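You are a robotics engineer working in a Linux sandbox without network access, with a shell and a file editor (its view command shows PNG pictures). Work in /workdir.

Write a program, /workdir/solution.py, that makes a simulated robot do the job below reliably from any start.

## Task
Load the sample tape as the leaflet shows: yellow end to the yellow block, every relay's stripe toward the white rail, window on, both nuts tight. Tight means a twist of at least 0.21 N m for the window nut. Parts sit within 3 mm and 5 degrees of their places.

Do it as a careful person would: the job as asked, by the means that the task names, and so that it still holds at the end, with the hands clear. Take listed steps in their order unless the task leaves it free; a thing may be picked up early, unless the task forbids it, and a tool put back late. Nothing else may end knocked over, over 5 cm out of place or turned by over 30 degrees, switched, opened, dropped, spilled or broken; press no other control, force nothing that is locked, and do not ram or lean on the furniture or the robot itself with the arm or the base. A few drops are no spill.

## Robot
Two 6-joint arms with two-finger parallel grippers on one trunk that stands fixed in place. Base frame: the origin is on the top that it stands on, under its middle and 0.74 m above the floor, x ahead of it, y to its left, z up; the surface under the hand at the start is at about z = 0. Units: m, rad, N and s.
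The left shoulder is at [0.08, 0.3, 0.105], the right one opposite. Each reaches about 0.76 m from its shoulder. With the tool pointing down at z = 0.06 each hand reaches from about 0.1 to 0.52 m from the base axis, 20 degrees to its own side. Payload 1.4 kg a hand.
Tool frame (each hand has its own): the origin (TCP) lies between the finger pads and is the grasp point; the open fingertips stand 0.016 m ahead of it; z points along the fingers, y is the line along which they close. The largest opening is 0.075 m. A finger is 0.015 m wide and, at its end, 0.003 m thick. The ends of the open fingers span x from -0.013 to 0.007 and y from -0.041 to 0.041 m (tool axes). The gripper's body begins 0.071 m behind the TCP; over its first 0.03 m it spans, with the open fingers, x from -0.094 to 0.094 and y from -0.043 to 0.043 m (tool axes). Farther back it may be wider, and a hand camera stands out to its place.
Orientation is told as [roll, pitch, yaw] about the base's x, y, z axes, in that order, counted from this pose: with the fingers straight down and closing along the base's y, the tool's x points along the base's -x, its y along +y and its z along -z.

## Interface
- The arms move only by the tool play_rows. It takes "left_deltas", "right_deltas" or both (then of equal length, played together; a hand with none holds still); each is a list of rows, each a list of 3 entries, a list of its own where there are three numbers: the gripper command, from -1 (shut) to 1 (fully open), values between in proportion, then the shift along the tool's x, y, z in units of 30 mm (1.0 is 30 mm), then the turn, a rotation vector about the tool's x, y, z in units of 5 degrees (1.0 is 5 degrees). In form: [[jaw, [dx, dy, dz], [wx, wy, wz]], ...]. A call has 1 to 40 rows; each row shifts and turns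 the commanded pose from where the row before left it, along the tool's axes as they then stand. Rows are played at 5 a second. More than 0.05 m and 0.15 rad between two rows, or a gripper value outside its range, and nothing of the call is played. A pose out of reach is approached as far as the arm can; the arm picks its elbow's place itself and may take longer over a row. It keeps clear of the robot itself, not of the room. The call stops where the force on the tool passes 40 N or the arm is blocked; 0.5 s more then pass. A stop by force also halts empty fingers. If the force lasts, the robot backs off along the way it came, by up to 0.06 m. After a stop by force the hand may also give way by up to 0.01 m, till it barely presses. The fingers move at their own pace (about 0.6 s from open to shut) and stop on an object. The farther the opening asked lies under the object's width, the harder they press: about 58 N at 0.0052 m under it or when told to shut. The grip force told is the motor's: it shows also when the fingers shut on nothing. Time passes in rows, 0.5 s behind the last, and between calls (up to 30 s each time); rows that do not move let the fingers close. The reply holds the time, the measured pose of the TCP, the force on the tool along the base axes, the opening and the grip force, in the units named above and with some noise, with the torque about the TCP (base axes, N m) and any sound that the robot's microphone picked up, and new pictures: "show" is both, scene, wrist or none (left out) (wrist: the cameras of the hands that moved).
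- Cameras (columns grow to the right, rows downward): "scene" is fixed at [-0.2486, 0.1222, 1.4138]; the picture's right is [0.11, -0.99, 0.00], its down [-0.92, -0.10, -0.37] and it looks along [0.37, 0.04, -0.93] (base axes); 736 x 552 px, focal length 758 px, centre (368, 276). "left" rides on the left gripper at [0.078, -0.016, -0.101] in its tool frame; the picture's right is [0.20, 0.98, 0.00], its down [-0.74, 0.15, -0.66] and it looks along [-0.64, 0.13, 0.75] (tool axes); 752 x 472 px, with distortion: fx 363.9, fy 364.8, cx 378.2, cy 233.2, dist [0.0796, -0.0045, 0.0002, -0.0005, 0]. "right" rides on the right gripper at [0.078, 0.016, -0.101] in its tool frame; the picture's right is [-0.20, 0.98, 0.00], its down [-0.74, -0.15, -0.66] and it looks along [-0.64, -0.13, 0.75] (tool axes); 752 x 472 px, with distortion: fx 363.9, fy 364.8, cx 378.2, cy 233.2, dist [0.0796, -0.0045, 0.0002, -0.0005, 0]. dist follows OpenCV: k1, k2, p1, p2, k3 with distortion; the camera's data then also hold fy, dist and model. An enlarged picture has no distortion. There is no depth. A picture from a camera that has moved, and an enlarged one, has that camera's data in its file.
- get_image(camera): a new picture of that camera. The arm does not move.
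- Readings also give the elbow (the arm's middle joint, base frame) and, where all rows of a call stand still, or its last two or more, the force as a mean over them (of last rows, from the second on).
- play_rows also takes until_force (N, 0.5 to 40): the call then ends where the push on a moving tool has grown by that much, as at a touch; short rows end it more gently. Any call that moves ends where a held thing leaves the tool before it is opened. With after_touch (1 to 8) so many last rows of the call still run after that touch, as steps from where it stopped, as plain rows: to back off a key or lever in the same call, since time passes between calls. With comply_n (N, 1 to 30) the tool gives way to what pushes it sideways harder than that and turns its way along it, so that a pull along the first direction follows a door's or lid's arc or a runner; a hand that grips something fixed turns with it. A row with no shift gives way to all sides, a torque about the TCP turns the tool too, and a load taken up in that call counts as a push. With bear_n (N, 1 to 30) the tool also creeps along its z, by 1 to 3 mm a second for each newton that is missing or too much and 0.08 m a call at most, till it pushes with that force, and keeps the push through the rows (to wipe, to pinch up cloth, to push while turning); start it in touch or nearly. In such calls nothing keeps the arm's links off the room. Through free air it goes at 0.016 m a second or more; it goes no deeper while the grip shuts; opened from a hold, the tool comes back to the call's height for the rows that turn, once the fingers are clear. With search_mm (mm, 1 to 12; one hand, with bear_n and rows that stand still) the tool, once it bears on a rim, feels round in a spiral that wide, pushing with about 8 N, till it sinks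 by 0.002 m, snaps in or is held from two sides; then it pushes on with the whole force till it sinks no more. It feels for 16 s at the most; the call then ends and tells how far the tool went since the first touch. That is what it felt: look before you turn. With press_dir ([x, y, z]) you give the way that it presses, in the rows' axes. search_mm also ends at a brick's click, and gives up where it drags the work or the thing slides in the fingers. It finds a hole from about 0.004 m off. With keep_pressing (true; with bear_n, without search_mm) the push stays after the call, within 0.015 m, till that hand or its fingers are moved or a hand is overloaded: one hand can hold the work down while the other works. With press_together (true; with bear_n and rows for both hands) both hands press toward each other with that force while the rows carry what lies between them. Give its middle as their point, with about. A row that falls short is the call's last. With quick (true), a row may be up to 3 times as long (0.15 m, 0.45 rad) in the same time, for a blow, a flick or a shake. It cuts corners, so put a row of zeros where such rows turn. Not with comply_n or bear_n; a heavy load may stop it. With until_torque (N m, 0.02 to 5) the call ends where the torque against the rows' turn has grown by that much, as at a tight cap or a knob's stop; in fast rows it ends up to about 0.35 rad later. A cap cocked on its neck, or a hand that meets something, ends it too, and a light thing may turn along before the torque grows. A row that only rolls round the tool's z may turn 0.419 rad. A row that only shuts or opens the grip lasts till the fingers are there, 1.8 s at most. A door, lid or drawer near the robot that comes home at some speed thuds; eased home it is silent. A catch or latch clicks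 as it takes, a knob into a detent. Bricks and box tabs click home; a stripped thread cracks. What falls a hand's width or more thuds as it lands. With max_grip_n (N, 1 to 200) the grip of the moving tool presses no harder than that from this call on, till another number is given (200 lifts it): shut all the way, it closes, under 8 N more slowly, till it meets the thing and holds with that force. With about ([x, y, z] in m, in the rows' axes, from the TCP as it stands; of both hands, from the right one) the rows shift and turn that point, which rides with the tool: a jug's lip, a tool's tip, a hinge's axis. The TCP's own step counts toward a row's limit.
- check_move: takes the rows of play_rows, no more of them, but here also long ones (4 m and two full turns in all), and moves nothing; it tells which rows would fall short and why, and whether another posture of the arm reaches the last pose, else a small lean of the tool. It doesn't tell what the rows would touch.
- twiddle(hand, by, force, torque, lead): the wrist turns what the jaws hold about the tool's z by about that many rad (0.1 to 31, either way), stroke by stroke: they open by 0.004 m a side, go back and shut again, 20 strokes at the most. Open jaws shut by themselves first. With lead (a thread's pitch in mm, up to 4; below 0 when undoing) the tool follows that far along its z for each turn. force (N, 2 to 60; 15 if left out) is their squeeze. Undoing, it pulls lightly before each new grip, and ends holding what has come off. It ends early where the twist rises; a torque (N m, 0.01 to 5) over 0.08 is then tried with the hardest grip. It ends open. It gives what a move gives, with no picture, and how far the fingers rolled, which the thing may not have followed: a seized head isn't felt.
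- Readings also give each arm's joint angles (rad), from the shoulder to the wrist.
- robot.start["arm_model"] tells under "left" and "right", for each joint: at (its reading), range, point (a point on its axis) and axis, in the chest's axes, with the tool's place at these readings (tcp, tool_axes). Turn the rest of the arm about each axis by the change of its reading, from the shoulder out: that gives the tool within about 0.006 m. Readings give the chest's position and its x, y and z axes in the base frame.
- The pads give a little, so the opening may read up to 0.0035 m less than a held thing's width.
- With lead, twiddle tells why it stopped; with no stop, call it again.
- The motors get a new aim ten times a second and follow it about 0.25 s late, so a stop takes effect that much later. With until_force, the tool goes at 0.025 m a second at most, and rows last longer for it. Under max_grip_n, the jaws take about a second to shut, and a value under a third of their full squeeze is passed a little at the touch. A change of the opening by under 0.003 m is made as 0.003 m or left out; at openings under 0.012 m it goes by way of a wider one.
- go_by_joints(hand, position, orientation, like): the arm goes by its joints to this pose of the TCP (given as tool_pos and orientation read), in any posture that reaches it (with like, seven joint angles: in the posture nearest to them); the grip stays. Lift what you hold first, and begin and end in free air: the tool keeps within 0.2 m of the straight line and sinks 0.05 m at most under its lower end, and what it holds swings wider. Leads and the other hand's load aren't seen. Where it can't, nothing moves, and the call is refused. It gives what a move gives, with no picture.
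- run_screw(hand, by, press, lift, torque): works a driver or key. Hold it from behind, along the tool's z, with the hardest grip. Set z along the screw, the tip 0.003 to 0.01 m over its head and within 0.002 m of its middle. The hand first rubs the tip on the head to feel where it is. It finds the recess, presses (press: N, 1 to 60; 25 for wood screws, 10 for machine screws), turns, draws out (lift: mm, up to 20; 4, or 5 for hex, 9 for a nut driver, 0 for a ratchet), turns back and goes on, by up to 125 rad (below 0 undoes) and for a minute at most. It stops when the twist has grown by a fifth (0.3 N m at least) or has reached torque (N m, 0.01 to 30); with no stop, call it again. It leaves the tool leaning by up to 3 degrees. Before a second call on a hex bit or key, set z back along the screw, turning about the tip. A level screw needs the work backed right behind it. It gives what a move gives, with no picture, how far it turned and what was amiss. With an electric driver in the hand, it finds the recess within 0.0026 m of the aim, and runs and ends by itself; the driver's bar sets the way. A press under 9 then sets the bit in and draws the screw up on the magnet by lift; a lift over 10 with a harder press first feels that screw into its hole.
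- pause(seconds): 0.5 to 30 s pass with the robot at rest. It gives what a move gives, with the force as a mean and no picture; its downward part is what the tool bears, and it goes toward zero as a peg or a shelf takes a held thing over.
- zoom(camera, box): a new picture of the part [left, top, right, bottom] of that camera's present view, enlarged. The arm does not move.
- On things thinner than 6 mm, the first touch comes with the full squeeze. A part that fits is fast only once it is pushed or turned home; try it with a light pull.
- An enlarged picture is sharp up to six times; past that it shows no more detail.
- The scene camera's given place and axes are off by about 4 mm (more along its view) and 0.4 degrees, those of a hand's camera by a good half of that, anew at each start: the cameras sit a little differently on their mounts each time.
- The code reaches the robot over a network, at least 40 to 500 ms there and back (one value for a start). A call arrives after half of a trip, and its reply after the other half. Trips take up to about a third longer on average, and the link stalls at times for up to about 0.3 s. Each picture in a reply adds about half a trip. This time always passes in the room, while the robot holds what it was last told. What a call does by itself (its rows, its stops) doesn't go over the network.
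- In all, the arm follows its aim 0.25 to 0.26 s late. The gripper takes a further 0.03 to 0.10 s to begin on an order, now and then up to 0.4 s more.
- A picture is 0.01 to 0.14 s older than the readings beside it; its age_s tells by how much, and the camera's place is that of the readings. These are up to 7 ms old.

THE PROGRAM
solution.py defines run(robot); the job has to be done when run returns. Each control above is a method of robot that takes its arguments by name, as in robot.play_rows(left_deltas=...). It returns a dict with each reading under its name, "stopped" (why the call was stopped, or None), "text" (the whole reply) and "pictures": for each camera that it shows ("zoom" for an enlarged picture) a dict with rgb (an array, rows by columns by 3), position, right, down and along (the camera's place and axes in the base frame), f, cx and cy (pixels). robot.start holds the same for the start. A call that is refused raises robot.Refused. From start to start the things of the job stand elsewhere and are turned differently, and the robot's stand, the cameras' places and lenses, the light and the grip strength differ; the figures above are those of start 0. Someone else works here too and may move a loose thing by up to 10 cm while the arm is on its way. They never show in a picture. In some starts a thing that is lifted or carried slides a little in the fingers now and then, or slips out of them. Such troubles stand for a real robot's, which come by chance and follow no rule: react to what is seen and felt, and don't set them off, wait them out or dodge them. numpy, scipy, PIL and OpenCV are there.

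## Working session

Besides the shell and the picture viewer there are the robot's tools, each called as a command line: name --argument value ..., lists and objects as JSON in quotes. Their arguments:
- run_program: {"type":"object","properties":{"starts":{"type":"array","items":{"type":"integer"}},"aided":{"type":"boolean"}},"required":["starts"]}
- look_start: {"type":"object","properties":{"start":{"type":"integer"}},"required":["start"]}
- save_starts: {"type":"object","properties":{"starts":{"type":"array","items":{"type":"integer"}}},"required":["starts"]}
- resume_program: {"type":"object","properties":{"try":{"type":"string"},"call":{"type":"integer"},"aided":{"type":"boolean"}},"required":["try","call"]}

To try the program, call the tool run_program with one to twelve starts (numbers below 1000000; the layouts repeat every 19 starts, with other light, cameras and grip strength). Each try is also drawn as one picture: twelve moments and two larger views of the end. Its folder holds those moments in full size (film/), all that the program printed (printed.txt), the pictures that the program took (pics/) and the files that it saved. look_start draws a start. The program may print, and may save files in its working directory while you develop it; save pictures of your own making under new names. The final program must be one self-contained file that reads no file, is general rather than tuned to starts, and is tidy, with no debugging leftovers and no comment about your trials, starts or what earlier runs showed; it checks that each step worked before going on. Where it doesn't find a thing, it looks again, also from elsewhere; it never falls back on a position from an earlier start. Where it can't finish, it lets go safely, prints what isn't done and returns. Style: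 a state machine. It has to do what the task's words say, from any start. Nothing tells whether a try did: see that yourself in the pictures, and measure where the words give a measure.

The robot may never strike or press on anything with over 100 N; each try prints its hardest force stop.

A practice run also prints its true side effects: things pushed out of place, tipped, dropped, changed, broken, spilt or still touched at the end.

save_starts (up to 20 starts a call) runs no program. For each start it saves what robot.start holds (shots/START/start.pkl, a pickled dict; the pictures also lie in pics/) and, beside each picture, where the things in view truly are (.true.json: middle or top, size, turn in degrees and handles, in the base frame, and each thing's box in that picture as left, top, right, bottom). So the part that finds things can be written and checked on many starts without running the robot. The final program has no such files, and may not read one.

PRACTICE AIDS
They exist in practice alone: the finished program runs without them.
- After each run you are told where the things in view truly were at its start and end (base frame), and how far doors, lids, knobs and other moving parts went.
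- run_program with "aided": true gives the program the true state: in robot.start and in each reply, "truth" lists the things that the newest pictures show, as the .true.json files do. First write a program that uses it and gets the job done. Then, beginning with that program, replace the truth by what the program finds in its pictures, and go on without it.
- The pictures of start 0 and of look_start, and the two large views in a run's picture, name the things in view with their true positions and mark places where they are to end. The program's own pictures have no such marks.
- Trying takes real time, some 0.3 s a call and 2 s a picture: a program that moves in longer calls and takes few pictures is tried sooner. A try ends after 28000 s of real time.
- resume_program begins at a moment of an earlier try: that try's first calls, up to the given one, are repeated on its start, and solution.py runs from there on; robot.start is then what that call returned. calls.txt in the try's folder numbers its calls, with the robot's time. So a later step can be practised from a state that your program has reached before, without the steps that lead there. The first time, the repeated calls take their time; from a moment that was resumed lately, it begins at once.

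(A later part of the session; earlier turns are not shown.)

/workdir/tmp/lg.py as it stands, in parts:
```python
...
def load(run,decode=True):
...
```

```bash
cd /workdir; cat src/rec.py src/plan.py src/hand.py src/dev.py src/devlog.py src/x2.py; cat tmp/show.py tmp/ds.py
```

```text
# ---------------------------------------------------------------- recognising a part at close range

def tilts(angles, ways):
    """Rotations that lean the vertical by each of the angles in so many ways."""
    return np.concatenate([np.eye(4)[None]] + [spin(around(np.arange(ways) * 2 * np.pi / ways), np.full(ways, a * DEG)) for a in angles])


def warm_blobs(picture, scale):
    """Middles (pixels) and areas (square mm) of the orange or yellow patches. Pieces that a stripe parts count as one."""
    mask = ((picture.colours[..., WARM] > 0.5) & (picture.hidden == 0)).astype(np.uint8)
    _, labels = cv2.connectedComponents((cv2.distanceTransform(1 - mask, cv2.DIST_L2, 3) < 4 * scale).astype(np.uint8))
    v, u = np.nonzero(mask)
    counts, columns, rows = (np.bincount(labels[v, u], weights)[1:] for weights in (None, u, v))
    return np.column_stack([columns, rows]) / counts[:, None], counts / scale ** 2


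def relay_guesses(picture, place):
    """Poses of a relay that explain the orange patch nearest to a place, and the white beside it."""
    middles, areas = warm_blobs(picture, picture.scale(place))
    likely = np.flatnonzero((areas > 120) & (areas < 1400))
    if not len(likely):
        return []
    nearest = likely[np.argmin(length(middles[likely] - picture.project(place)))]
    place, shape = picture.at_height(middles[nearest], place[2]), RELAY.shape
    poses = shift(place) @ (tilts((17, 34), 8)[:, None, None] @ spin(EZ, np.arange(24) * 15 * DEG)[:, None] @ FACES).reshape(-1, 4, 4)
    pixels = picture.project(carry(poses[:, None], shape.spots))
    sight = unit(picture.eye - place)
    weight = shape.area * np.maximum(rotate(poses[:, None], shape.spot_normals) @ sight, 0) / dot(sight, -picture.pose[:3, 2]) ** 3
    warm = weight * (shape.colour == WARM)
    steps = middles[nearest] - (warm[..., None] * pixels).sum(1) / np.maximum(warm.sum(1), 1)[:, None]
    colours = sample(picture.colours, pixels + steps[:, None])
    shared = dot(warm, colours[..., WARM])
    rest = weight - warm
    borne = dot(rest, colours[:, np.arange(len(shape.spots)), shape.colour] - colours[..., WARM] - 0.3)
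    scores = (shared + 0.5 * borne) / (warm.sum(1) + areas[nearest] - shared)
    guesses = []
    for k in np.argsort(-scores)[:150]:
        if len(guesses) < 8 and all(apart(poses[k], guess)[1] > 25 * DEG for guess in guesses):
            guesses.append(picture.swung(poses[k], steps[k]))
    return guesses


def nut_guesses(picture, place):
    """Poses of a nut near a place whose outlines lie best on the picture's edges."""
    scale = picture.scale(place)
    poses = shift(place) @ np.concatenate([tilts((17, 34, 51, 90), 10), FACES[5:]])
    found = [Edges(picture, NUT.shape, pose).slide(22 * scale, max(2, int(round(scale)))) for pose in poses]
    order = np.argsort([-score for _, score in found])
    return [picture.swung(poses[k], found[k][0]) for k in {0, *order[:6]}]


def slid(picture, kind, pose, reach, others=()):
    """The pose moved across the picture, by up to reach mm, to where the outlines lie best."""
    scale = picture.scale(pose[:3, 3])
    return picture.swung(pose, Edges(picture, kind.shape, pose, others).slide(reach * scale, max(2, int(round(scale))))[0])


def refine(picture, kind, guess, reach, others=(), lit=True, **options):
    """Fits a part from a guess that is within reach mm. Out of the hand's shadow, wrong colours lower a relay's score."""
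    scale = picture.scale(guess[:3, 3])
    last = max(2, kind.roughness * scale)
    reaches = np.round(np.geomspace(max(reach * scale, last + 1), last, 4 + int(reach))).astype(int)
    fit = Fit([picture], kind.shape, guess, reaches, others=others, **options)
    fit.score *= ramp(fit.count, 10, 40)
    if kind is RELAY and lit:
        fit.score *= np.prod([0.4 + 0.6 * ramp(agree, 0, 0.7) for agree in kind.shape.colouring(picture, fit.pose, others).values()])
    return fit


def best_fit(picture, kind, guesses, reach, others=(), **options):
    """The best of the fits from several guesses. Near twin edges can hold a fit back, so it is also tried nearer and farther."""
    best = max((refine(picture, kind, guess, reach, others, **options) for guess in guesses), key=lambda fit: fit.score)
    nudges = [shift(share * (best.pose[:3, 3] - picture.eye)) @ best.pose for share in (-0.025, 0.025) if kind.small]
    return max([best] + [refine(picture, kind, guess, 1, others, **options) for guess in nudges], key=lambda fit: fit.score)


def levelled(pose):
    """The pose turned to lie flat on its lowest face."""
    up = FACES[np.argmax(FACES[:, 2, :3] @ pose[2, :3]), 2, :3]
    axis = np.cross(up, pose[2, :3])
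    return pose @ spin(unit(axis), np.arcsin(min(length(axis), 1)))


def recognise(picture, thing, others=()):
    """Fits a small thing that may be turned any way, or a long one that may be a little off."""
    kind = thing.kind
    if not kind.small:
        guesses = [slid(picture, kind, thing.pose @ spin(EZ, a * DEG), 11, others) for a in (0, -3, 3)]
        fit = best_fit(picture, kind, guesses + [thing.pose], 6, others)
        return best_fit(picture, kind, fit.pose @ shift(np.outer((0, -POCKET_PITCH, POCKET_PITCH), EX)), 3, others)
    guesses = (relay_guesses if kind is RELAY else nut_guesses)(picture, thing.place)
    guesses = [guess for guess in guesses if all(length(guess[:3, 3] - other.place) > 0.014 for other in others if other.kind is kind)]
    fit = best_fit(picture, kind, guesses + [slid(picture, kind, thing.pose, 8, others)], 3, others)
    flat = best_fit(picture, kind, [levelled(fit.pose)], 2, others, slack=[0.02] * 3 + [0.6 * DEG] * 3)
    if flat.score > fit.score - 0.04:
        fit = flat
    if kind is NUT:
        axis = fit.pose[:3, 2]
        fit.pose = fit.pose @ spin(EZ, angle_about(axis, fit.pose[:3, 0], EX if abs(axis[2]) > 0.99 else np.cross(EZ, axis)))
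    return fit


# ---------------------------------------------------------------- choosing a grip, and where to change it

FINGER_ROOM = 0.016
HOP = 1.5


def efforts(arm, thing, poses):
    """The cost of holding a thing in each of the poses with each of its grips; infinite where the hand cannot."""
    kind = thing.kind
    T = poses[:, None, None] @ kind.grips
    tilt = np.pi - lean(T)
    cost = np.where((tilt < 52 * DEG) & (np.abs(T[..., 2, 1]) < 0.6), kind.awkward + 0.8 * tilt ** 2 + T[..., 2, 1] ** 2, np.inf)
    some = np.nonzero(np.isfinite(cost))
    cost[some] += arm.strain(T[some]) + np.maximum(arm.strain(T[some] @ BACK_OFF), arm.strain(LIFT @ T[some]))
    some = np.nonzero(np.isfinite(cost))
    points, keep = map(np.array, zip(*(hand_points(width + FINGER_ROOM) for width in kind.widths)))
    spare = (arm.room.gap(carry(T[some][:, None], points[some[1]]), [thing]) - keep[some[1]]).min(1, initial=1)
    cost[some] += np.where(spare > 0, 0.3 * np.exp(-spare / 0.004), np.inf)
    return cost


def resting_poses(arms, thing):
    """Poses in which a thing can be put down between the arms, clear of everything else."""
    kind, room = thing.kind, arms[0].room
    spots = np.mgrid[0.13:0.41:0.02, -0.3:0.35:0.02, 0.05:0.06:1].reshape(3, -1).T
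    free = room.gap(spots * [1, 1, 0.2], [thing], floor=False)
    rank = np.max([length(spots - arm.kin.base) for arm in arms], 0) + 5 * (0.05 - free)
    chosen = []
    for k in np.argsort(rank):
        if len(chosen) < (8 if kind.small else 20) and all(length(spots[k] - spot) > 0.07 for spot in chosen):
            chosen.append(spots[k])
    poses = (shift(chosen)[:, None, None] @ spin(EZ, np.arange(12) * 30 * DEG)[:, None] @ kind.faces).reshape(-1, 4, 4)
    poses[:, 2, 3] -= kind.foot(poses)
    return poses[room.gap(carry(poses[:, None], kind.hull), [thing], floor=False).min(1) > 0.015]


class Plan:
    """The arm and the grip for a thing's next move, and its goal: the seat, or a rest from which it is taken anew."""

    def __init__(self, arms, thing, seat, spoiled=()):
        kind = thing.kind
        lying = shift(max(-kind.foot(thing.pose), 0) * EZ) @ thing.pose
        taking = np.array([efforts(arm, thing, lying[None])[0] for arm in arms])
        for grip in spoiled:
            taking[grip] += 0.5
        seating = np.array([efforts(arm, thing, seat.poses(seat.release)) for arm in arms]) + seat.awkward
        direct = onward = seating.min(1)
        if (taking + direct).min() > taking.min() + HOP:
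            rests = resting_poses(arms, thing)
            holding = np.array([efforts(arm, thing, rests) for arm in arms])
            tipped = np.array([holding, np.roll(holding, -1, -1) + 0.4, np.roll(holding, 1, -1) + 0.4])[:3 if kind is RELAY else 1]
            putting = tipped.min(0) + HOP
            for _ in range(4 if len(rests) else 0):
                via = putting + (holding + onward[:, None]).min((0, 2, 3))[:, None, None]
                onward = np.minimum(direct, via.min(1))
        self.choice = a, y, p = np.unravel_index(np.argmin(taking + onward), taking.shape)
        self.cost = (taking + onward)[a, y, p]
        self.arm, self.grip, self.width = arms[a], kind.grips[y, p], kind.widths[y]
        self.twin, self.rest = np.argmin(seating[a, :, y, p]), None
        if onward[a, y, p] < direct[a, y, p]:
            k = np.argmin(via[a, :, y, p])
            other = (p + (0, 1, -1)[np.argmin(tipped[:, a, k, y, p])]) % len(PITCHES)
            self.rest = rests[k] @ kind.grips[y, other] @ inverse(self.grip)


class Seat:
    """A part's place in the jig or in the part of another seat. The part meets that from `entry` above its place,
    and is let go `release` above it."""

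    def __init__(self, name, kind, base, place, entry, release, awkward=0.0):
        self.name, self.kind, self.base, self.place = name, kind, base, np.array(place)
        self.entry, self.release, self.awkward = entry, release, awkward
        self.thing, self.tight, self.done = None, False, False

    @property
    def pose(self):
        return self.thing.pose

    def poses(self, height=0.0):
        return self.base.pose @ shift(self.place + height * EZ) @ self.kind.twins

    def misfit(self, pose):
        """How far the middle of a part in this pose is beside its place, and how high over that its foot is at most."""
        off = inverse(self.poses()[0]) @ pose
        foot = self.kind.hull * [1, 1, 0] + self.kind.shape.low[2] * EZ
        return length(off[:2, 3]), (carry(off, foot) - foot)[:, 2].max()


def leaflet_steps(jig):
    """The seats in the order of the leaflet."""
    strip = Seat("the strip", STRIP, jig, (0, 0, PLATE_TOP), 0.02, 0.0)
    relays = [Seat("relay %d" % (k + 1), RELAY, strip, ((k - 3.5) * POCKET_PITCH, 0, 0.0095), 0.0205, 0.0128) for k in range(8)]
    window = Seat("the window", WINDOW, jig, (0, 0, BLOCK_TOP), STUD_TOP - BLOCK_TOP, 0.0)
    plumb = np.where(PITCHES == 0, 0, np.inf)
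    nuts = [Seat("the nut at the %s block" % end, NUT, jig, (x, 0, BLOCK_TOP + 0.014), 0.016, 0.008, plumb)
            for end, x in (("yellow", -STUD_X), ("black", STUD_X))]
    return [strip, *relays, window, *nuts]


# ---------------------------------------------------------------- the hand

# Sections of a finger in the tool's axes, in mm: z, x of the sloping edge, thickness. Its straight edge faces the camera.
FINGER = np.array([(14.5, -4.8, 2.4), (8.5, -10.3, 3.6), (0.5, -17.4, 5.0), (-7.5, -22.8, 6.3), (-15.5, -28.7, 8.4),
                   (-25.5, -37, 12.8), (-37.5, -49, 17.8), (-47.5, -62, 22.0), (-58, -84, 25), (-68, -94, 25)])
FINGER_FRONT, FULL_OPENING = 6.3, 0.075
PAD = np.array([0.0, 0.0, 0.0105])


def finger_corners(opening):
    """Corners of the sections of both fingers: finger, section, corner, xyz."""
    return MM * np.array([[[(x, side * (opening / MM / 2 + y), z) for x in (back, FINGER_FRONT) for y in (0, thick)]
                           for z, back, thick in FINGER] for side in (-1, 1)])


def finger_shape(opening):
    """The outlines of the fingers that the hand's own camera sees."""
    s = Shape(1.5)
    for side, corners in zip((-1, 1), finger_corners(opening) / MM):
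        for k in range(7):
            s.edge(corners[k, 3], corners[k + 1, 3], EX, side * EY)
        for k in range(4):
            s.edge(corners[k, 0], corners[k + 1, 0], -side * EY, unit(0.7 * EZ - EX))
        s.edge(corners[0, 0] + EX, corners[0, 2] - EX, -side * EY, EZ, 2)
        s.edge(corners[0, 2] - EZ / 2, corners[0, 3] - EZ / 2, EX, EZ, 6)
    return s.finish()


def hide_fingers(picture, opening):
    corners = finger_corners(opening)
    pieces = [finger[k:k + 2] for finger in corners for k in range(len(FINGER) - 1)]
    pieces.append(MM * np.array([(x, y, z) for x in (-94, 12) for y in (-66, 66) for z in (-66, -90)]))
    for piece in pieces:
        pixels = picture.project(carry(picture.tool, piece.reshape(-1, 3)))
        hull = cv2.convexHull(np.clip(pixels, -9000, 9000).astype(np.int32))
        cv2.fillConvexPoly(picture.hidden, hull, 1)
        cv2.polylines(picture.hidden, [hull], True, 1, int(3 + picture.f / 90))


def hand_points(opening):
    """Points on the fingers, the hand, its camera and the wrist, and the room that each should keep."""
    corners = finger_corners(opening)
    corners[:, 0, :, 2] += 1.5 * MM
    fingers = np.concatenate([corners[:, :3].reshape(-1, 3), corners[:, 3:, 1::2].reshape(-1, 3),
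                              corners[:, 1:6, 1::2].mean(2).reshape(-1, 3)])
    body = [(x, y, -85) for x in (-90, -40, 10) for y in (-45, 45)]
    body += [(x, y, z) for x in (65, 92) for y in (-28, 28) for z in (-90, -115)]
    body += [(-44 + x, y, z) for x, y in ((-60, 0), (40, 0), (0, -45), (0, 45)) for z in (-140, -200)]
    points = np.vstack([fingers, MM * np.array(body)])
    return points, np.clip(-0.12 * points[:, 2], 0, 0.012)


KINDS = {"tape jig": JIG, "carrier strip": STRIP, "relay": RELAY, "jig window": WINDOW, "window nut": NUT, "leaflet": LEAFLET}
def true_thing(t):
    k = KINDS[t["name"]]; c = np.array(t["centre"]); R = spin(EZ, t["yaw"] * DEG)
    off = {JIG: (0, 0, -c[2]), STRIP: (0, 0, -.0105), WINDOW: (0, 0, -.0125), LEAFLET: (0, -.0965, -c[2])}.get(k, (0, 0, 0))
    return Thing(k, shift(c) @ R @ shift(off))

def true_survey(self):
    robot, room, arms = self.robot, self.room, self.arms
    if self.seat: self.patience = 0; return None
    seen = []
    def gather():
        for t in robot.truth:
            if t["name"] in KINDS and not any(o["name"] == t["name"] and length(np.array(o["centre"]) - t["centre"]) < 0.01 for o in seen):
                seen.append(t); room.things.append(true_thing(t))
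    gather(); pics = []
    for arm in arms: arm.travel(PARKED)
    for arm in arms:
        mine = []
        for j1 in np.linspace(-81, 48, 6):
            arm.travel(DEG * np.array([j1, -16, 91, 80, 60, 109])); mine.append(arm.look()); gather()
        arm.travel(PARKED); arm.find_mount(mine); pics += mine
    jig = self.jig; t = [t for t in room.things if t.kind is JIG][0]; jig.pose = t.pose; room.things[room.things.index(t)] = jig
    sightings = []
    def sight(p):
        if len(Edges(p, jig.shape, jig.pose).index) > 350:
            f = best_fit(p, JIG, [slid(p, JIG, jig.pose @ spin(EZ, a * DEG), 50) for a in (-6, -3, 0, 3, 6)], 10)
            if f.score > 0.45: sightings.append((p, f, inverse(p.pose) @ f.pose))
    for p in pics: sight(p)
    calibrate(arms, sightings, jig)
    for arm in arms:
        self.use(arm)
        T, q, flat = arm.viewpoints(jig.place + 0.03 * EZ, (0.22, 0.3, 0.4))
        used = [pics[0].q]
        for k in range(5):
            far = np.min([length((q - u) * [1, 1, 1, 1.5, 1.5, 0.6]) for u in used], 0) - 3 * np.maximum(flat - 50 * DEG, 0)
            i = np.argmax(far); used.append(q[i])
            arm.travel(q[i]); sight(arm.look())
            calibrate(arms, sightings, jig)
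    self.seats = [s for s in self.seats if WANTED(s)]
    return self.choose

def true_search(self):
    self.view(self.thing.place, (0.3, 0.36)); self.arm.look(); self.searches = getattr(self, "searches", 0) + 1
    c = [true_thing(t) for t in self.robot.truth if KINDS.get(t["name"]) is self.thing.kind]
    c = [t for t in c if all(length(o.place - t.place) > 0.02 for o in self.room.things if o is not self.thing)]
    if not c or self.searches > 14: raise Trouble("lost")
    self.thing.pose = min(c, key=lambda t: length(t.place - self.thing.place)).pose
    return self.inspect

_look = Arm.look
def logged_look(self, *a):
    p = _look(self, *a); LOG("picture", side=self.side, pose=p.pose, tool=p.tool, opening=p.opening, q=p.q, mount=self.mount); return p
Arm.look = logged_look

import io as _io, base64 as _b64, zlib as _zlib
def snapshot(job):
    names = {id(v): k for k, v in globals().items() if isinstance(v, (type, Kind))}
    names.update({id(v.shape): k + ".shape" for k, v in globals().items() if isinstance(v, Kind)})
    names[id(job.robot)] = "robot"
    class P(_pickle.Pickler):
        def persistent_id(self, o): return names.get(id(o))
    f = _io.BytesIO(); P(f).dump(job); return _b64.b64encode(_zlib.compress(f.getvalue())).decode()

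def restore(text, robot):
    class U(_pickle.Unpickler):
        def persistent_load(self, name): return eval(name, globals(), dict(robot=robot))
    return U(_io.BytesIO(_zlib.decompress(_b64.b64decode(text)))).load()

RESUME = None
def run(robot):
    global LOG
    robot = Logged(robot)
    job = restore(RESUME[1], robot) if RESUME else None
    def LOG(what, **kw):
        robot.note(what, **kw)
        if what == "state": robot.note("snapshot", name=kw["name"], text=snapshot(job))
    try:
        if RESUME: job.run(getattr(job, RESUME[0]))
        else:
            job = Job(robot); job.run(job.survey)
    except Trouble as e:
        LOG("trouble", text=str(e)); print("TROUBLE", e)


import pickle as _pickle, time as _time


class Logged:
    """Development only: records every call and reply."""
    def __init__(self, robot):
        self._r = robot; self.start = robot.start; self.Refused = robot.Refused
        self._f = open("log.pkl", "wb"); self._n = 0; self.truth = robot.start.get("truth"); self.time = 0
        self._put("start", {}, robot.start)

    def _put(self, name, kw, r):
        r = dict(r)
        if r.get("pictures"):
            r["pictures"] = {c: dict(p, rgb=cv2.imencode(".png", p["rgb"])[1]) for c, p in r["pictures"].items()}
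        _pickle.dump((name, kw, r), self._f); self._f.flush()

    def note(self, what, **kw):
        _pickle.dump(("note", dict(kw, what=what, call=self._n, time=self.time), {}), self._f); self._f.flush()

    def __getattr__(self, name):
        fn = getattr(self._r, name)
        def call(**kw):
            r = fn(**kw); self._n += 1
            self.truth = r.get("truth", self.truth); self.time = r.get("time", self.time)
            self._put(name, kw, r)
            return r
        return call
Job.survey = true_survey; Job.search = true_search
WANTED = lambda s: True
"""python show.py RUNDIR [from_call [to_call]] : print the notes; module: overlays"""
from lg import *
np.set_printoptions(precision=1,suppress=True,linewidth=200,sign=' ')
GAMMA=.7
def fmt(k,v):
    if k in('off','lead'): return '%s[%s|%s]'%(k,' '.join('%.1f'%x for x in v[:3]*1000),' '.join('%.1f'%x for x in np.degrees(v[3:])))
    if isinstance(v,np.ndarray) and v.shape==(4,4): return '%s(%.0f %.0f %.0f y%.0f t%.0f)'%(k if k!='pose' else '',*(v[:3,3]*1000),np.degrees(np.arctan2(v[1,0],v[0,0])),np.degrees(np.arccos(np.clip(v[2,2],-1,1))))
    if k in('opening','width'): return '%s=%.1f'%(k,v*1000)
    if isinstance(v,(float,np.floating)): return '%s=%.2f'%(k,v)
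    if isinstance(v,tuple): return '%s=%s'%(k,tuple(int(x) for x in v))
    return str(v) if isinstance(v,str) else '%s=%s'%(k,v)
def rundir(a):
    return glob.glob('/workdir/runs/%03d_start%s'%(int(a.split('_')[0]),a.split('_')[1]))[0]
def show(run,a=0,b=10**6,calls=False):
    n=0
    for name,kw,r in load(run):
        if name not in('note','start'):
            n+=1
            if a<=n<=b and (r.get('stopped') or calls or name in('twiddle',) or 'ound' in r.get('text','')): print('   #%d'%n,name,r.get('stopped'),' | '.join(l for l in r['text'].split('\n') if not l.startswith(('left_','right_','chest','time','truth')))[:400])
        if name=='note' and a<=kw['call']<=b and kw['what'] not in ('picture','snapshot'):
            print(kw['call'],'%.0fs'%kw['time'],kw['what'] if kw['what'] not in('fit','state') else '',' '.join(fmt(k,v) for k,v in kw.items() if k not in('what','call','time','others')))
def overlays(run,calls,G,name='a',cols=3,scale=.68):
    K={k.name:k for k in G.values() if type(k).__name__=='Kind'}; ims=[]; n=0; P=None
    for nm,kw,r in load(run):
        if nm not in('note','start'):
            n+=1; P=None
            if r.get('pictures') and calls(n): P=G['Picture'](pic(r)); ims.append((255*(P.rgb/255.)**GAMMA).astype(np.uint8)); cv2.putText(ims[-1],str(n),(5,25),0,.9,(255,0,0),2); ci=0
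        elif nm=='note' and P is not None:
            if kw['what']=='picture': P.pose=kw['pose']; P.tool=kw['tool']; G['hide_fingers'](P,kw['opening'])
            if kw['what']=='fit':
                oth=[type('T',(),dict(shape=K[k].shape,pose=p)) for k,p in kw.get('others',[])] or ([last] if ci and 'others' not in kw else [])
                draw(P,G['Edges'](P,K[kw['kind']].shape,kw['pose'],oth),[(255,0,255),(0,255,255),(255,255,0)][ci%3],ims[-1]); ci+=1
                last=type('T',(),dict(shape=K[kw['kind']].shape,pose=kw['pose']))
    sheet(ims,name,cols,scale)
if __name__=='__main__':
    if sys.argv[1]=='-p':
        G=lib('kin','vis','parts','hand','rec'); s=sys.argv[3]
        want=(lambda n:int(s.split('-')[0])<=n<=int(s.split('-')[1])) if '-' in s else (lambda n:n in map(int,s.split(',')))
        overlays(rundir(sys.argv[2]),want,G,'a',*[f(x) for f,x in zip((int,float),sys.argv[4:])])
    else: show(rundir(sys.argv[1]),*map(int,sys.argv[2:]))
from lg import *
class R0:
    def __init__(s,start): s.start=start
def dataset(G,path):
    log=load(path); start=log[0][2]
    for c in start['pictures']: start['pictures'][c]=pic(start,c)
    room=G['Room'](); arms={s:G['Arm'](R0(start),s,room) for s in('left','right')}
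    stated={s:a.mount for s,a in arms.items()}
    D=dict(arms=arms,room=room,pics=[]); last=None
    for n,kw,r in log:
        if n=='note':
            if kw['what']=='mount': arms[kw['side']].mount=kw['mount']; D['mount'+kw['side']]=kw
            elif kw['what']=='calib': arms['left'].errors,arms['right'].errors=kw['errors']; D['calib']=kw
            elif kw['what']=='things': D['truth']=kw['seen']
            elif 'side' in kw: last=kw
        elif n=='zoom':
            P=G['Picture'](pic(r)); a=arms[last['side']]; P.arm=a; P.opening=last['opening']; P.q=a.kin.joints(P.pose@G['inverse'](stated[a.side])); P.note=last; P.tag=last['what']; D['pics'].append(P)
    for P in D['pics']: P.arm.register(P)
    return D
def shrink(G,P,k):
    Q=G['Picture'](dict(rgb=cv2.resize(P.rgb,None,fx=k,fy=k,interpolation=cv2.INTER_AREA),f=P.f*k,cx=(P.centre[0]+.5)*k,cy=(P.centre[1]+.5)*k,position=P.pose[:3,3],right=P.pose[:3,0],down=P.pose[:3,1],along=P.pose[:3,2]))
    Q.arm,Q.q,Q.opening,Q.note=P.arm,P.q,P.opening,P.note; P.arm.register(Q); return Q
```

```bash
cd /workdir/tmp; cat lg.py; for s in 0 12 10 3; do echo "== $s"; python show.py 17_$s | grep -E "check|trouble" | tail -8; done; echo == 2;  python show.py 17_2 | grep -E "trouble|pull|nut.*check"; echo == 5;  python show.py 17_5 | grep -E "trouble|pull|check"
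```

```text
import pickle,cv2,numpy as np,glob,sys
sys.path.insert(0,'/workdir/src')
def load(run,decode=True):
    if isinstance(run,int): run=glob.glob(f'/workdir/runs/{run:03d}_*')[0]
    out=[]
    with open(run+'/log.pkl','rb') as f:
        while True:
            try: e=pickle.load(f)
            except Exception: break
            out.append(e)
    return out
def pic(r,c=None):
    p=r['pictures']; p=dict(p[c] if c else list(p.values())[0]); p['rgb']=cv2.imdecode(p['rgb'],1); return p
def tagged(log):
    d={};t=None
    for n,kw,r in log:
        if n=='note': t=kw['what']; d[t]=[]
        elif n in('get_image','zoom') and t: d[t].append(pic(r))
    return d
def sheet(ims,name,cols=2,scale=1):
    ims=[i[:,:,::-1] for i in ims]
    H=max(i.shape[0] for i in ims);W=max(i.shape[1] for i in ims)
    ims=[cv2.copyMakeBorder(i,0,H-i.shape[0],0,W-i.shape[1],0) for i in ims]
    while len(ims)%cols: ims.append(ims[0]*0)
    s=np.vstack([np.hstack(ims[i:i+cols]) for i in range(0,len(ims),cols)])
    if scale!=1: s=cv2.resize(s,None,fx=scale,fy=scale,interpolation=cv2.INTER_AREA)
    cv2.imwrite('/workdir/tmp/'+name+'.png',s)
def lib(*names):
    g={}
    src=''.join(open(f'/workdir/src/{n}.py').read() for n in names)
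    open('/workdir/tmp/_lib.py','w').write(src)
    import importlib,_lib; importlib.reload(_lib)
    return {k:v for k,v in vars(_lib).items() if not k.startswith('__')}
def draw(P,edges,col=(255,0,255),im=None):
    im=P.rgb.copy() if im is None else im
    for p in edges.pixels: cv2.circle(im,tuple(np.round(p*16).astype(int)),10,col,-1,cv2.LINE_AA,4)
    return im
def truth(i):
    import json
    out=[]
    for c in ('scene','left','right'):
        for t in json.load(open(f'/workdir/shots/{i%19}/pics/000_{c}.true.json'))['things']:
            if not any(o['name']==t['name'] and o['centre']==t['centre'] for o in out): out.append(t)
    return out
== 0
155 244s  relay (286 305 28 y-89 t0) score=0.79 check off[-0.6 -0.1 2.2|-0.1 -0.4 -0.1]
186 281s  check
189 282s  relay (289 279 29 y-90 t0) score=0.89 check off[0.8 1.1 3.1|0.0 0.1 -1.3]
192 285s  relay (287 277 30 y-91 t0) score=0.83 check off[1.4 0.1 4.7|-0.1 -0.1 -1.3]
195 288s  relay (290 282 31 y-90 t0) score=0.88 check off[-0.8 1.9 4.4|-0.0 -0.1 -1.2]
195 288s trouble relay 3 does not sit in its place
198 293s trouble no hand can take the relay
201 297s trouble no hand can take the relay
== 12
88 167s  strip (324 148 16 y-91 t0) score=0.92 check off[-0.1 -0.5 -0.3|-0.4 -0.1 -0.1]
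118 200s  check
121 202s  relay (325 231 29 y-91 t1) score=0.91 check off[0.2 -0.6 4.0|0.3 -0.9 0.4]
124 208s  relay (326 231 28 y-91 t1) score=0.86 check off[-0.7 1.0 3.4|-0.3 -0.3 0.2]
127 213s  relay (326 230 29 y-91 t0) score=0.77 check off[1.1 0.5 3.3|0.2 0.1 0.0]
127 213s trouble relay 1 does not sit in its place
131 217s trouble no hand can take the relay
134 221s trouble no hand can take the relay
== 10
93 203s  strip (269 -134 15 y-92 t0) score=0.74 check off[0.4 0.2 -1.1|-0.1 0.2 0.4]
124 242s  check
127 244s  relay (272 -48 30 y-92 t1) score=0.83 check off[-1.2 -1.4 4.5|-0.3 -0.0 1.0]
130 247s  relay (272 -49 30 y-91 t1) score=0.83 check off[0.2 -0.9 3.9|-0.0 0.5 1.1]
133 252s  relay (273 -48 30 y-91 t1) score=0.81 check off[-1.4 0.6 4.2|0.2 -0.3 1.2]
133 252s trouble relay 1 does not sit in its place
135 256s trouble right arm: out of reach
139 259s trouble no hand can take the relay
== 3
318 522s  relay (256 95 29 y-108 t0) score=0.80 check off[-0.8 0.3 2.4|-0.4 -0.3 -0.1]
365 596s  check
369 604s  relay (246 71 30 y-107 t1) score=0.86 check off[-0.9 -1.2 4.8|-0.3 -0.2 1.0]
372 608s  relay (247 70 30 y-107 t0) score=0.84 check off[1.2 -0.4 3.8|0.0 -0.2 0.6]
375 611s  relay (248 70 31 y-108 t1) score=0.82 check off[1.6 1.0 5.7|0.7 0.2 0.4]
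375 611s trouble relay 7 does not sit in its place
377 615s trouble left arm: out of reach
381 619s trouble no hand can take the relay
== 2
500 892s trouble relay 8 does not go into its place
627 1094s  nut (281 251 59 y-90 t0) score=0.90 check off[-0.2 -0.6 8.3|0.2 0.2 -0.1]
703 1272s pull twists=[0.14, 0.22, 0.25, 0.26, 0.26, 0.42, 0.28, 0.39, 0.39, 0.39, 0.5, 0.41]
709 1278s  nut (282 251 53 y-90 t0) score=0.91 check off[0.8 2.1 4.7|-0.5 0.1 0.0]
712 1282s  nut (281 251 51 y-89 t1) score=0.88 check off[1.0 0.9 1.8|-0.1 0.0 0.1]
746 1331s  nut (282 6 61 y-90 t0) score=0.86 check off[1.6 0.6 13.1|-0.4 0.2 0.1]
749 1335s  nut (280 6 61 y-90 t0) score=0.84 check off[5.3 -0.0 17.1|-0.3 0.2 0.1]
752 1338s  nut (279 7 61 y-91 t0) score=0.88 check off[5.1 -0.4 19.2|-0.3 0.2 0.2]
752 1338s trouble the nut at the black block does not sit in its place
790 1404s  nut (279 8 59 y-90 t0) score=0.90 check off[-2.5 1.7 12.9|-0.6 0.1 -0.0]
793 1408s  nut (281 9 60 y-90 t0) score=0.91 check off[-2.2 2.4 19.3|-0.7 -0.1 0.0]
796 1411s  nut (282 11 61 y-90 t0) score=0.89 check off[-6.4 1.2 21.1|-0.4 0.2 0.2]
796 1411s trouble the nut at the black block does not sit in its place
881 1551s trouble the nut at the black block does not go into its place
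921 1600s  nut (280 7 61 y-90 t0) score=0.83 check off[1.2 0.7 8.8|-0.2 0.1 0.0]
999 1778s pull twists=[0.14, 0.26, 0.31, 0.38, 0.39, 0.32, 0.29, 0.34, 0.34, 0.44, 0.35, 0.41, 0.48, 0.47]
1005 1783s  nut (280 7 53 y-90 t0) score=0.91 check off[0.9 1.2 1.7|-0.5 -0.1 -0.1]
== 5
85 168s  check
88 169s  strip (281 245 17 y-89 t0) score=0.89 check off[-0.5 -0.1 -0.1|0.1 -0.2 -0.1]
127 219s  check
130 220s  relay (277 330 30 y-89 t0) score=0.85 check off[-0.4 -0.8 3.9|-0.2 0.1 0.0]
133 223s  relay (279 329 29 y-89 t1) score=0.88 check off[0.4 -0.7 2.5|0.5 -0.0 0.3]
162 258s  check
165 259s  relay (279 305 28 y-89 t1) score=0.86 check off[-0.5 0.2 2.1|0.8 0.4 -0.0]
195 294s  check
198 296s  relay (279 280 29 y-89 t0) score=0.85 check off[1.2 -0.2 3.7|-0.2 -0.1 -0.1]
201 301s  relay (280 281 28 y-89 t0) score=0.88 check off[0.6 0.6 1.6|-0.3 -0.0 0.1]
258 384s  check
261 386s  relay (278 258 29 y-89 t0) score=0.80 check off[0.4 0.4 1.5|0.1 -0.1 -0.1]
294 435s  check
297 437s  relay (280 233 29 y-87 t0) score=0.84 check off[0.9 -0.4 3.4|0.2 -0.2 2.1]
300 442s  relay (280 234 28 y-87 t0) score=0.87 check off[-0.1 0.7 2.3|-0.5 -0.1 2.1]
349 518s  check
352 520s  relay (279 211 28 y-89 t0) score=0.81 check off[-0.6 0.5 2.5|0.4 -0.2 0.4]
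401 602s  check
404 604s  relay (280 185 29 y-90 t1) score=0.84 check off[0.7 -0.9 3.9|0.3 -0.4 -1.1]
407 610s  relay (280 186 28 y-90 t1) score=0.86 check off[-0.3 0.3 2.2|-0.2 -0.2 -1.0]
459 694s  check
462 697s  relay (280 163 31 y-89 t1) score=0.85 check off[-1.0 -0.4 4.5|-0.3 0.4 -0.1]
465 701s  relay (281 160 30 y-89 t0) score=0.82 check off[1.1 -0.2 4.1|-0.1 -0.1 -0.2]
468 706s  relay (282 162 29 y-89 t0) score=0.88 check off[-0.3 0.8 2.6|-0.4 -0.1 -0.1]
501 747s  check
504 749s  window (280 245 39 y-90 t0) score=0.83 check off[-0.4 -0.7 1.4|-0.2 -0.0 -0.4]
554 825s  check
557 827s  nut (278 367 60 y-90 t0) score=0.92 check off[0.6 -0.2 8.8|0.1 -0.1 -0.1]
637 996s pull twists=[0.13, 0.26, 0.31, 0.33, 0.21, 0.33, 0.31, 0.28, 0.25, 0.3, 0.31, 0.29, 0.32, 0.36, 0.36, 0.36]
639 998s  check
643 1001s  nut (279 368 53 y-89 t0) score=0.92 check off[0.6 0.7 0.5|-0.0 0.3 0.0]
697 1086s  check
700 1089s  nut (281 124 61 y-90 t1) score=0.90 check off[0.1 1.0 9.2|-0.5 -1.0 -0.4]
780 1254s pull twists=[0.11, 0.19, 0.33, 0.34, 0.31, 0.39, 0.4, 0.44, 0.37, 0.36, 0.32, 0.25, 0.33, 0.38, 0.4, 0.48]
782 1256s  check
786 1258s  nut (279 121 56 y-89 t1) score=0.95 check off[0.6 -1.1 3.1|-0.3 -0.1 0.0]
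789 1262s  nut (280 124 53 y-89 t0) score=0.87 check off[-0.7 -0.2 1.5|0.1 -0.3 0.1]
```

```bash
cd /workdir; cat src/kin.py | head -90
```

```text
from contextlib import suppress
from functools import cached_property

import cv2
import numpy as np
from scipy.optimize import least_squares
from scipy.spatial.transform import Rotation

# ---------------------------------------------------------------- geometry
# Poses are 4 x 4 matrices. The helpers also take stacks of vectors and of poses.

EX, EY, EZ = np.eye(3)
MM, DEG = 0.001, np.pi / 180
TOOL_DOWN = np.diag([-1.0, 1.0, -1.0])


def length(v):
    return np.linalg.norm(v, axis=-1)


def unit(v):
    return np.asarray(v, float) / np.maximum(length(v), 1e-12)[..., None]


def dot(a, b):
    return (a * b).sum(-1)


def wrap(angle):
    return (angle + np.pi) % (2 * np.pi) - np.pi


def around(angle):
    return np.stack([np.cos(angle), np.sin(angle), 0.0 * angle], -1)


def angle_about(axis, a, b):
    return np.arctan2(dot(axis, np.cross(a, b)), dot(a, b) - dot(a, axis) * dot(b, axis))


def frame(R=np.eye(3), p=(0, 0, 0)):
    p = np.asarray(p, float)
    T = np.zeros(np.broadcast_shapes(R.shape[:-2], p.shape[:-1]) + (4, 4))
    T[..., :3, :3], T[..., :3, 3], T[..., 3, 3] = R, p, 1
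    return T


def shift(p):
    return frame(p=p)


def spin(axis, angle, point=(0, 0, 0)):
    """A turn about an axis through a point."""
    vector = np.asarray(angle, float)[..., None] * axis
    R = Rotation.from_rotvec(vector.reshape(-1, 3)).as_matrix().reshape(vector.shape + (3,))
    return frame(R, point - rotate(R, point))


def rotate(T, vectors):
    R, vectors = T[..., :3, :3], np.asarray(vectors, float)
    return vectors @ R.T if R.ndim == 2 else np.einsum("...ij,...j->...i", R, vectors)


def carry(T, points):
    return rotate(T, points) + T[..., :3, 3]


def inverse(T):
    R = np.swapaxes(T[..., :3, :3], -1, -2)
    return frame(R, -rotate(R, T[..., :3, 3]))


def twist(T):
    return np.r_[T[:3, 3], Rotation.from_matrix(T[:3, :3]).as_rotvec()]


def untwist(step):
    return frame(cv2.Rodrigues(np.array(step[3:], float))[0], step[:3])


def between(A, B, share):
    return A @ untwist(share * twist(inverse(A) @ B))


def apart(A, B):
    """Distance and angle between two poses."""
    step = twist(inverse(A) @ B)
    return length(step[:3]), length(step[3:])
```

```bash
cd /workdir/tmp; python - <<'E'
from lg import *
log=load('/workdir/runs/017_start5' if 0 else glob.glob('/workdir/runs/017_start5')[0])
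for n,kw,r in log[::-1]:
    if r.get('truth') and sum(t['name']=='relay' for t in r['truth'])>4:
        for t in r['truth']: print(t['name'],t['centre'],t.get('size'),t.get('yaw'))
        break
E
python show.py -p 17_0 189,192,195,155 2 0.9
```

```text
tape jig [0.28, 0.239, 0.029] [0.276, 0.09, 0.059] -91.0
carrier strip [0.28, 0.24, 0.027] [0.212, 0.044, 0.021] -91.0
relay [0.281, 0.3, 0.027] [0.016, 0.024, 0.018] -91.0
relay [0.279, 0.18, 0.027] [0.016, 0.024, 0.018] -92.0
relay [0.279, 0.156, 0.027] [0.016, 0.024, 0.018] -91.0
relay [0.28, 0.204, 0.027] [0.016, 0.024, 0.018] -90.0
relay [0.28, 0.323, 0.027] [0.016, 0.024, 0.018] -91.0
relay [0.281, 0.275, 0.027] [0.016, 0.024, 0.018] -91.0
relay [0.28, 0.227, 0.027] [0.016, 0.024, 0.018] -89.0
relay [0.28, 0.251, 0.027] [0.016, 0.024, 0.018] -91.0
jig window [0.279, 0.24, 0.05] [0.272, 0.052, 0.025] -91.0
window nut [0.278, 0.117, 0.051] [0.029, 0.029, 0.018] 143.0
window nut [0.281, 0.361, 0.051] [0.029, 0.029, 0.018] -144.0
window kit board [0.346, 0.542, 0.004] [0.28, 0.26, 0.008] -91.0
leaflet [0.604, 0.244, 0.133] [0.42, 0.193, 0.265] -90.0
relay kit board [0.325, -0.083, 0.004] [0.28, 0.26, 0.008] -93.0
```

View /workdir/tmp/a.png

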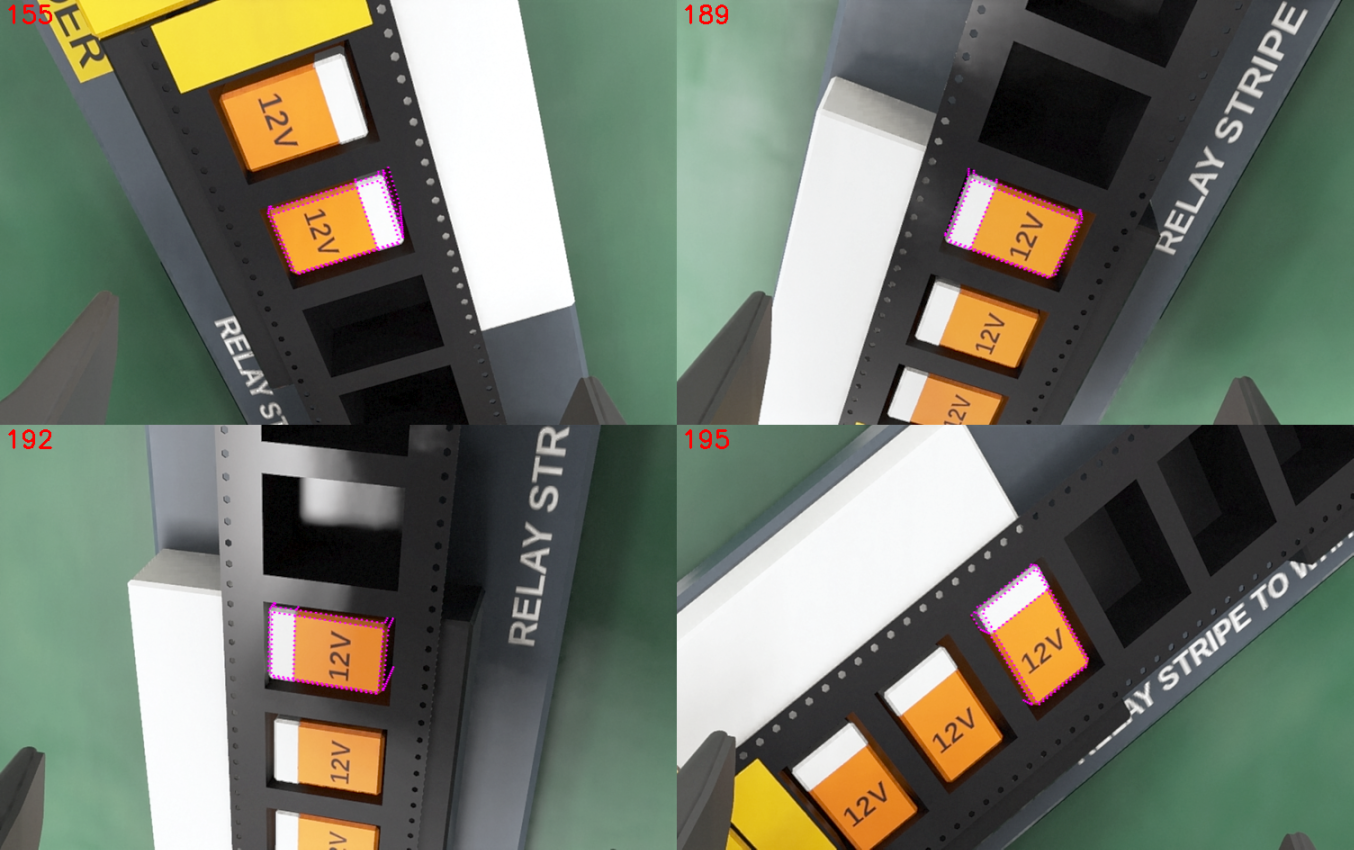

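```bash
cd /workdir/tmp; python show.py 17_2 712 797 | grep -v "^.* step" | cut -c1-150; python show.py -p 17_2 745,748,751,792 2 0.9
```

```text
712 1282s  nut (281 251 51 y-89 t1) score=0.88 check off[1.0 0.9 1.8|-0.1 0.0 0.1]
712 1282s  choose
712 1282s  inspect
715 1289s  nut (127 -136 12 y0 t0) score=0.88 inspect
715 1289s  approach
715 1289s plan right choice=(1, 4, 0) cost=0.21 rest=None
717 1298s  nut (129 -135 11 y-0 t0) score=0.91 approach
717 1298s  grasp
722 1305s closed opening=28.3 width=30.0 off[-0.1 -0.2 -0.7|-0.2 0.0 0.1]
724 1306s  nut (130 -137 40 y-0 t1) score=0.75 held off[-0.2 -0.0 0.2|-0.0 -0.4 0.1]
724 1306s  bring
726 1310s  nut (231 10 84 y30 t1) score=0.69 held off[0.0 0.0 -0.1|-0.0 -0.2 0.1]
727 1310s  jig (282 131 -0 y-91 t0) score=0.56 wide
727 1310s  insert
733 1318s  nut (281 9 72 y30 t1) score=0.80 held off[0.3 0.1 -0.5|0.0 0.1 0.1]
733 1318s  jig (282 130 -0 y-90 t0) score=0.38 site off[0.8 0.3 -0.0|-0.0 0.0 0.1]
733 1318s miss off[0.5 1.5 21.2|-0.4 -0.5 0.1]
739 1324s  nut (282 7 62 y30 t0) score=0.73 held off[0.6 0.1 -0.9|-0.0 0.1 0.1]
739 1324s  jig (282 131 -0 y-91 t0) score=0.27 site off[-0.2 0.0 0.0|-0.0 -0.0 0.1]
739 1324s miss off[-0.2 -1.7 11.4|-0.3 -0.2 0.0]
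741 1326s miss off[-0.8 -1.5 8.7|-0.5 0.0 0.0]
743 1330s  check
745 1331s  jig (282 129 -4 y-90 t0) score=0.51 wide
746 1331s  nut (282 6 61 y-90 t0) score=0.86 check off[1.6 0.6 13.1|-0.4 0.2 0.1]
748 1335s  jig (281 133 -7 y-90 t0) score=0.58 wide
749 1335s  nut (280 6 61 y-90 t0) score=0.84 check off[5.3 -0.0 17.1|-0.3 0.2 0.1]
751 1338s  jig (281 134 -10 y-91 t0) score=0.45 wide
752 1338s  nut (279 7 61 y-91 t0) score=0.88 check off[5.1 -0.4 19.2|-0.3 0.2 0.2]
752 1338s trouble the nut at the black block does not sit in its place
752 1338s  recover
754 1343s  inspect
756 1344s  nut (280 7 62 y0 t0) score=0.90 inspect
756 1344s  approach
756 1344s plan left choice=(0, 7, 0) cost=0.34 rest=None
759 1361s  nut (280 7 60 y-0 t0) score=0.90 approach
759 1361s  grasp
764 1368s closed opening=27.9 width=30.0 off[-0.2 0.6 -1.7|0.2 0.2 -0.0]
766 1370s  nut (281 9 87 y-0 t1) score=0.89 held off[1.5 -0.2 -1.0|-0.2 0.6 -0.0]
766 1370s  bring
768 1373s  nut (230 13 79 y-1 t0) score=0.87 held off[1.5 -0.3 -1.0|-0.3 0.6 -0.0]
769 1373s  jig (278 128 -7 y-90 t1) score=0.52 wide
769 1373s  insert
776 1382s  nut (279 9 68 y0 t1) score=0.90 held off[1.5 -0.3 -1.0|-0.4 0.7 -0.0]
776 1382s  jig (278 128 -7 y-90 t1) score=0.46 site off[0.1 0.0 -0.0|0.0 -0.0 -0.1]
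776 1382s miss off[0.2 0.9 20.9|-0.1 -0.4 -0.0]
778 1384s rub radius=0.00
779 1388s rub radius=0.01
782 1394s rub radius=0.01
784 1398s  nut (280 8 59 y-0 t1) score=0.85 held off[1.6 -0.3 -1.5|-0.4 -0.0 -0.0]
784 1398s  jig (278 128 -7 y-90 t1) score=0.35 site off[0.3 -0.2 0.0|-0.0 -0.0 -0.1]
784 1398s miss off[1.6 0.6 12.2|0.5 -0.2 -0.2]
785 1399s miss off[1.0 -0.0 12.2|0.4 -0.6 -0.2]
787 1402s  check
789 1404s  jig (279 127 -6 y-90 t1) score=0.53 wide
790 1404s  nut (279 8 59 y-90 t0) score=0.90 check off[-2.5 1.7 12.9|-0.6 0.1 -0.0]
792 1408s  jig (280 129 -11 y-90 t0) score=0.46 wide
793 1408s  nut (281 9 60 y-90 t0) score=0.91 check off[-2.2 2.4 19.3|-0.7 -0.1 0.0]
795 1411s  jig (283 126 -12 y-90 t1) score=0.52 wide
796 1411s  nut (282 11 61 y-90 t0) score=0.89 check off[-6.4 1.2 21.1|-0.4 0.2 0.2]
796 1411s trouble the nut at the black block does not sit in its place
796 1411s  recover
797 1414s  inspect
```

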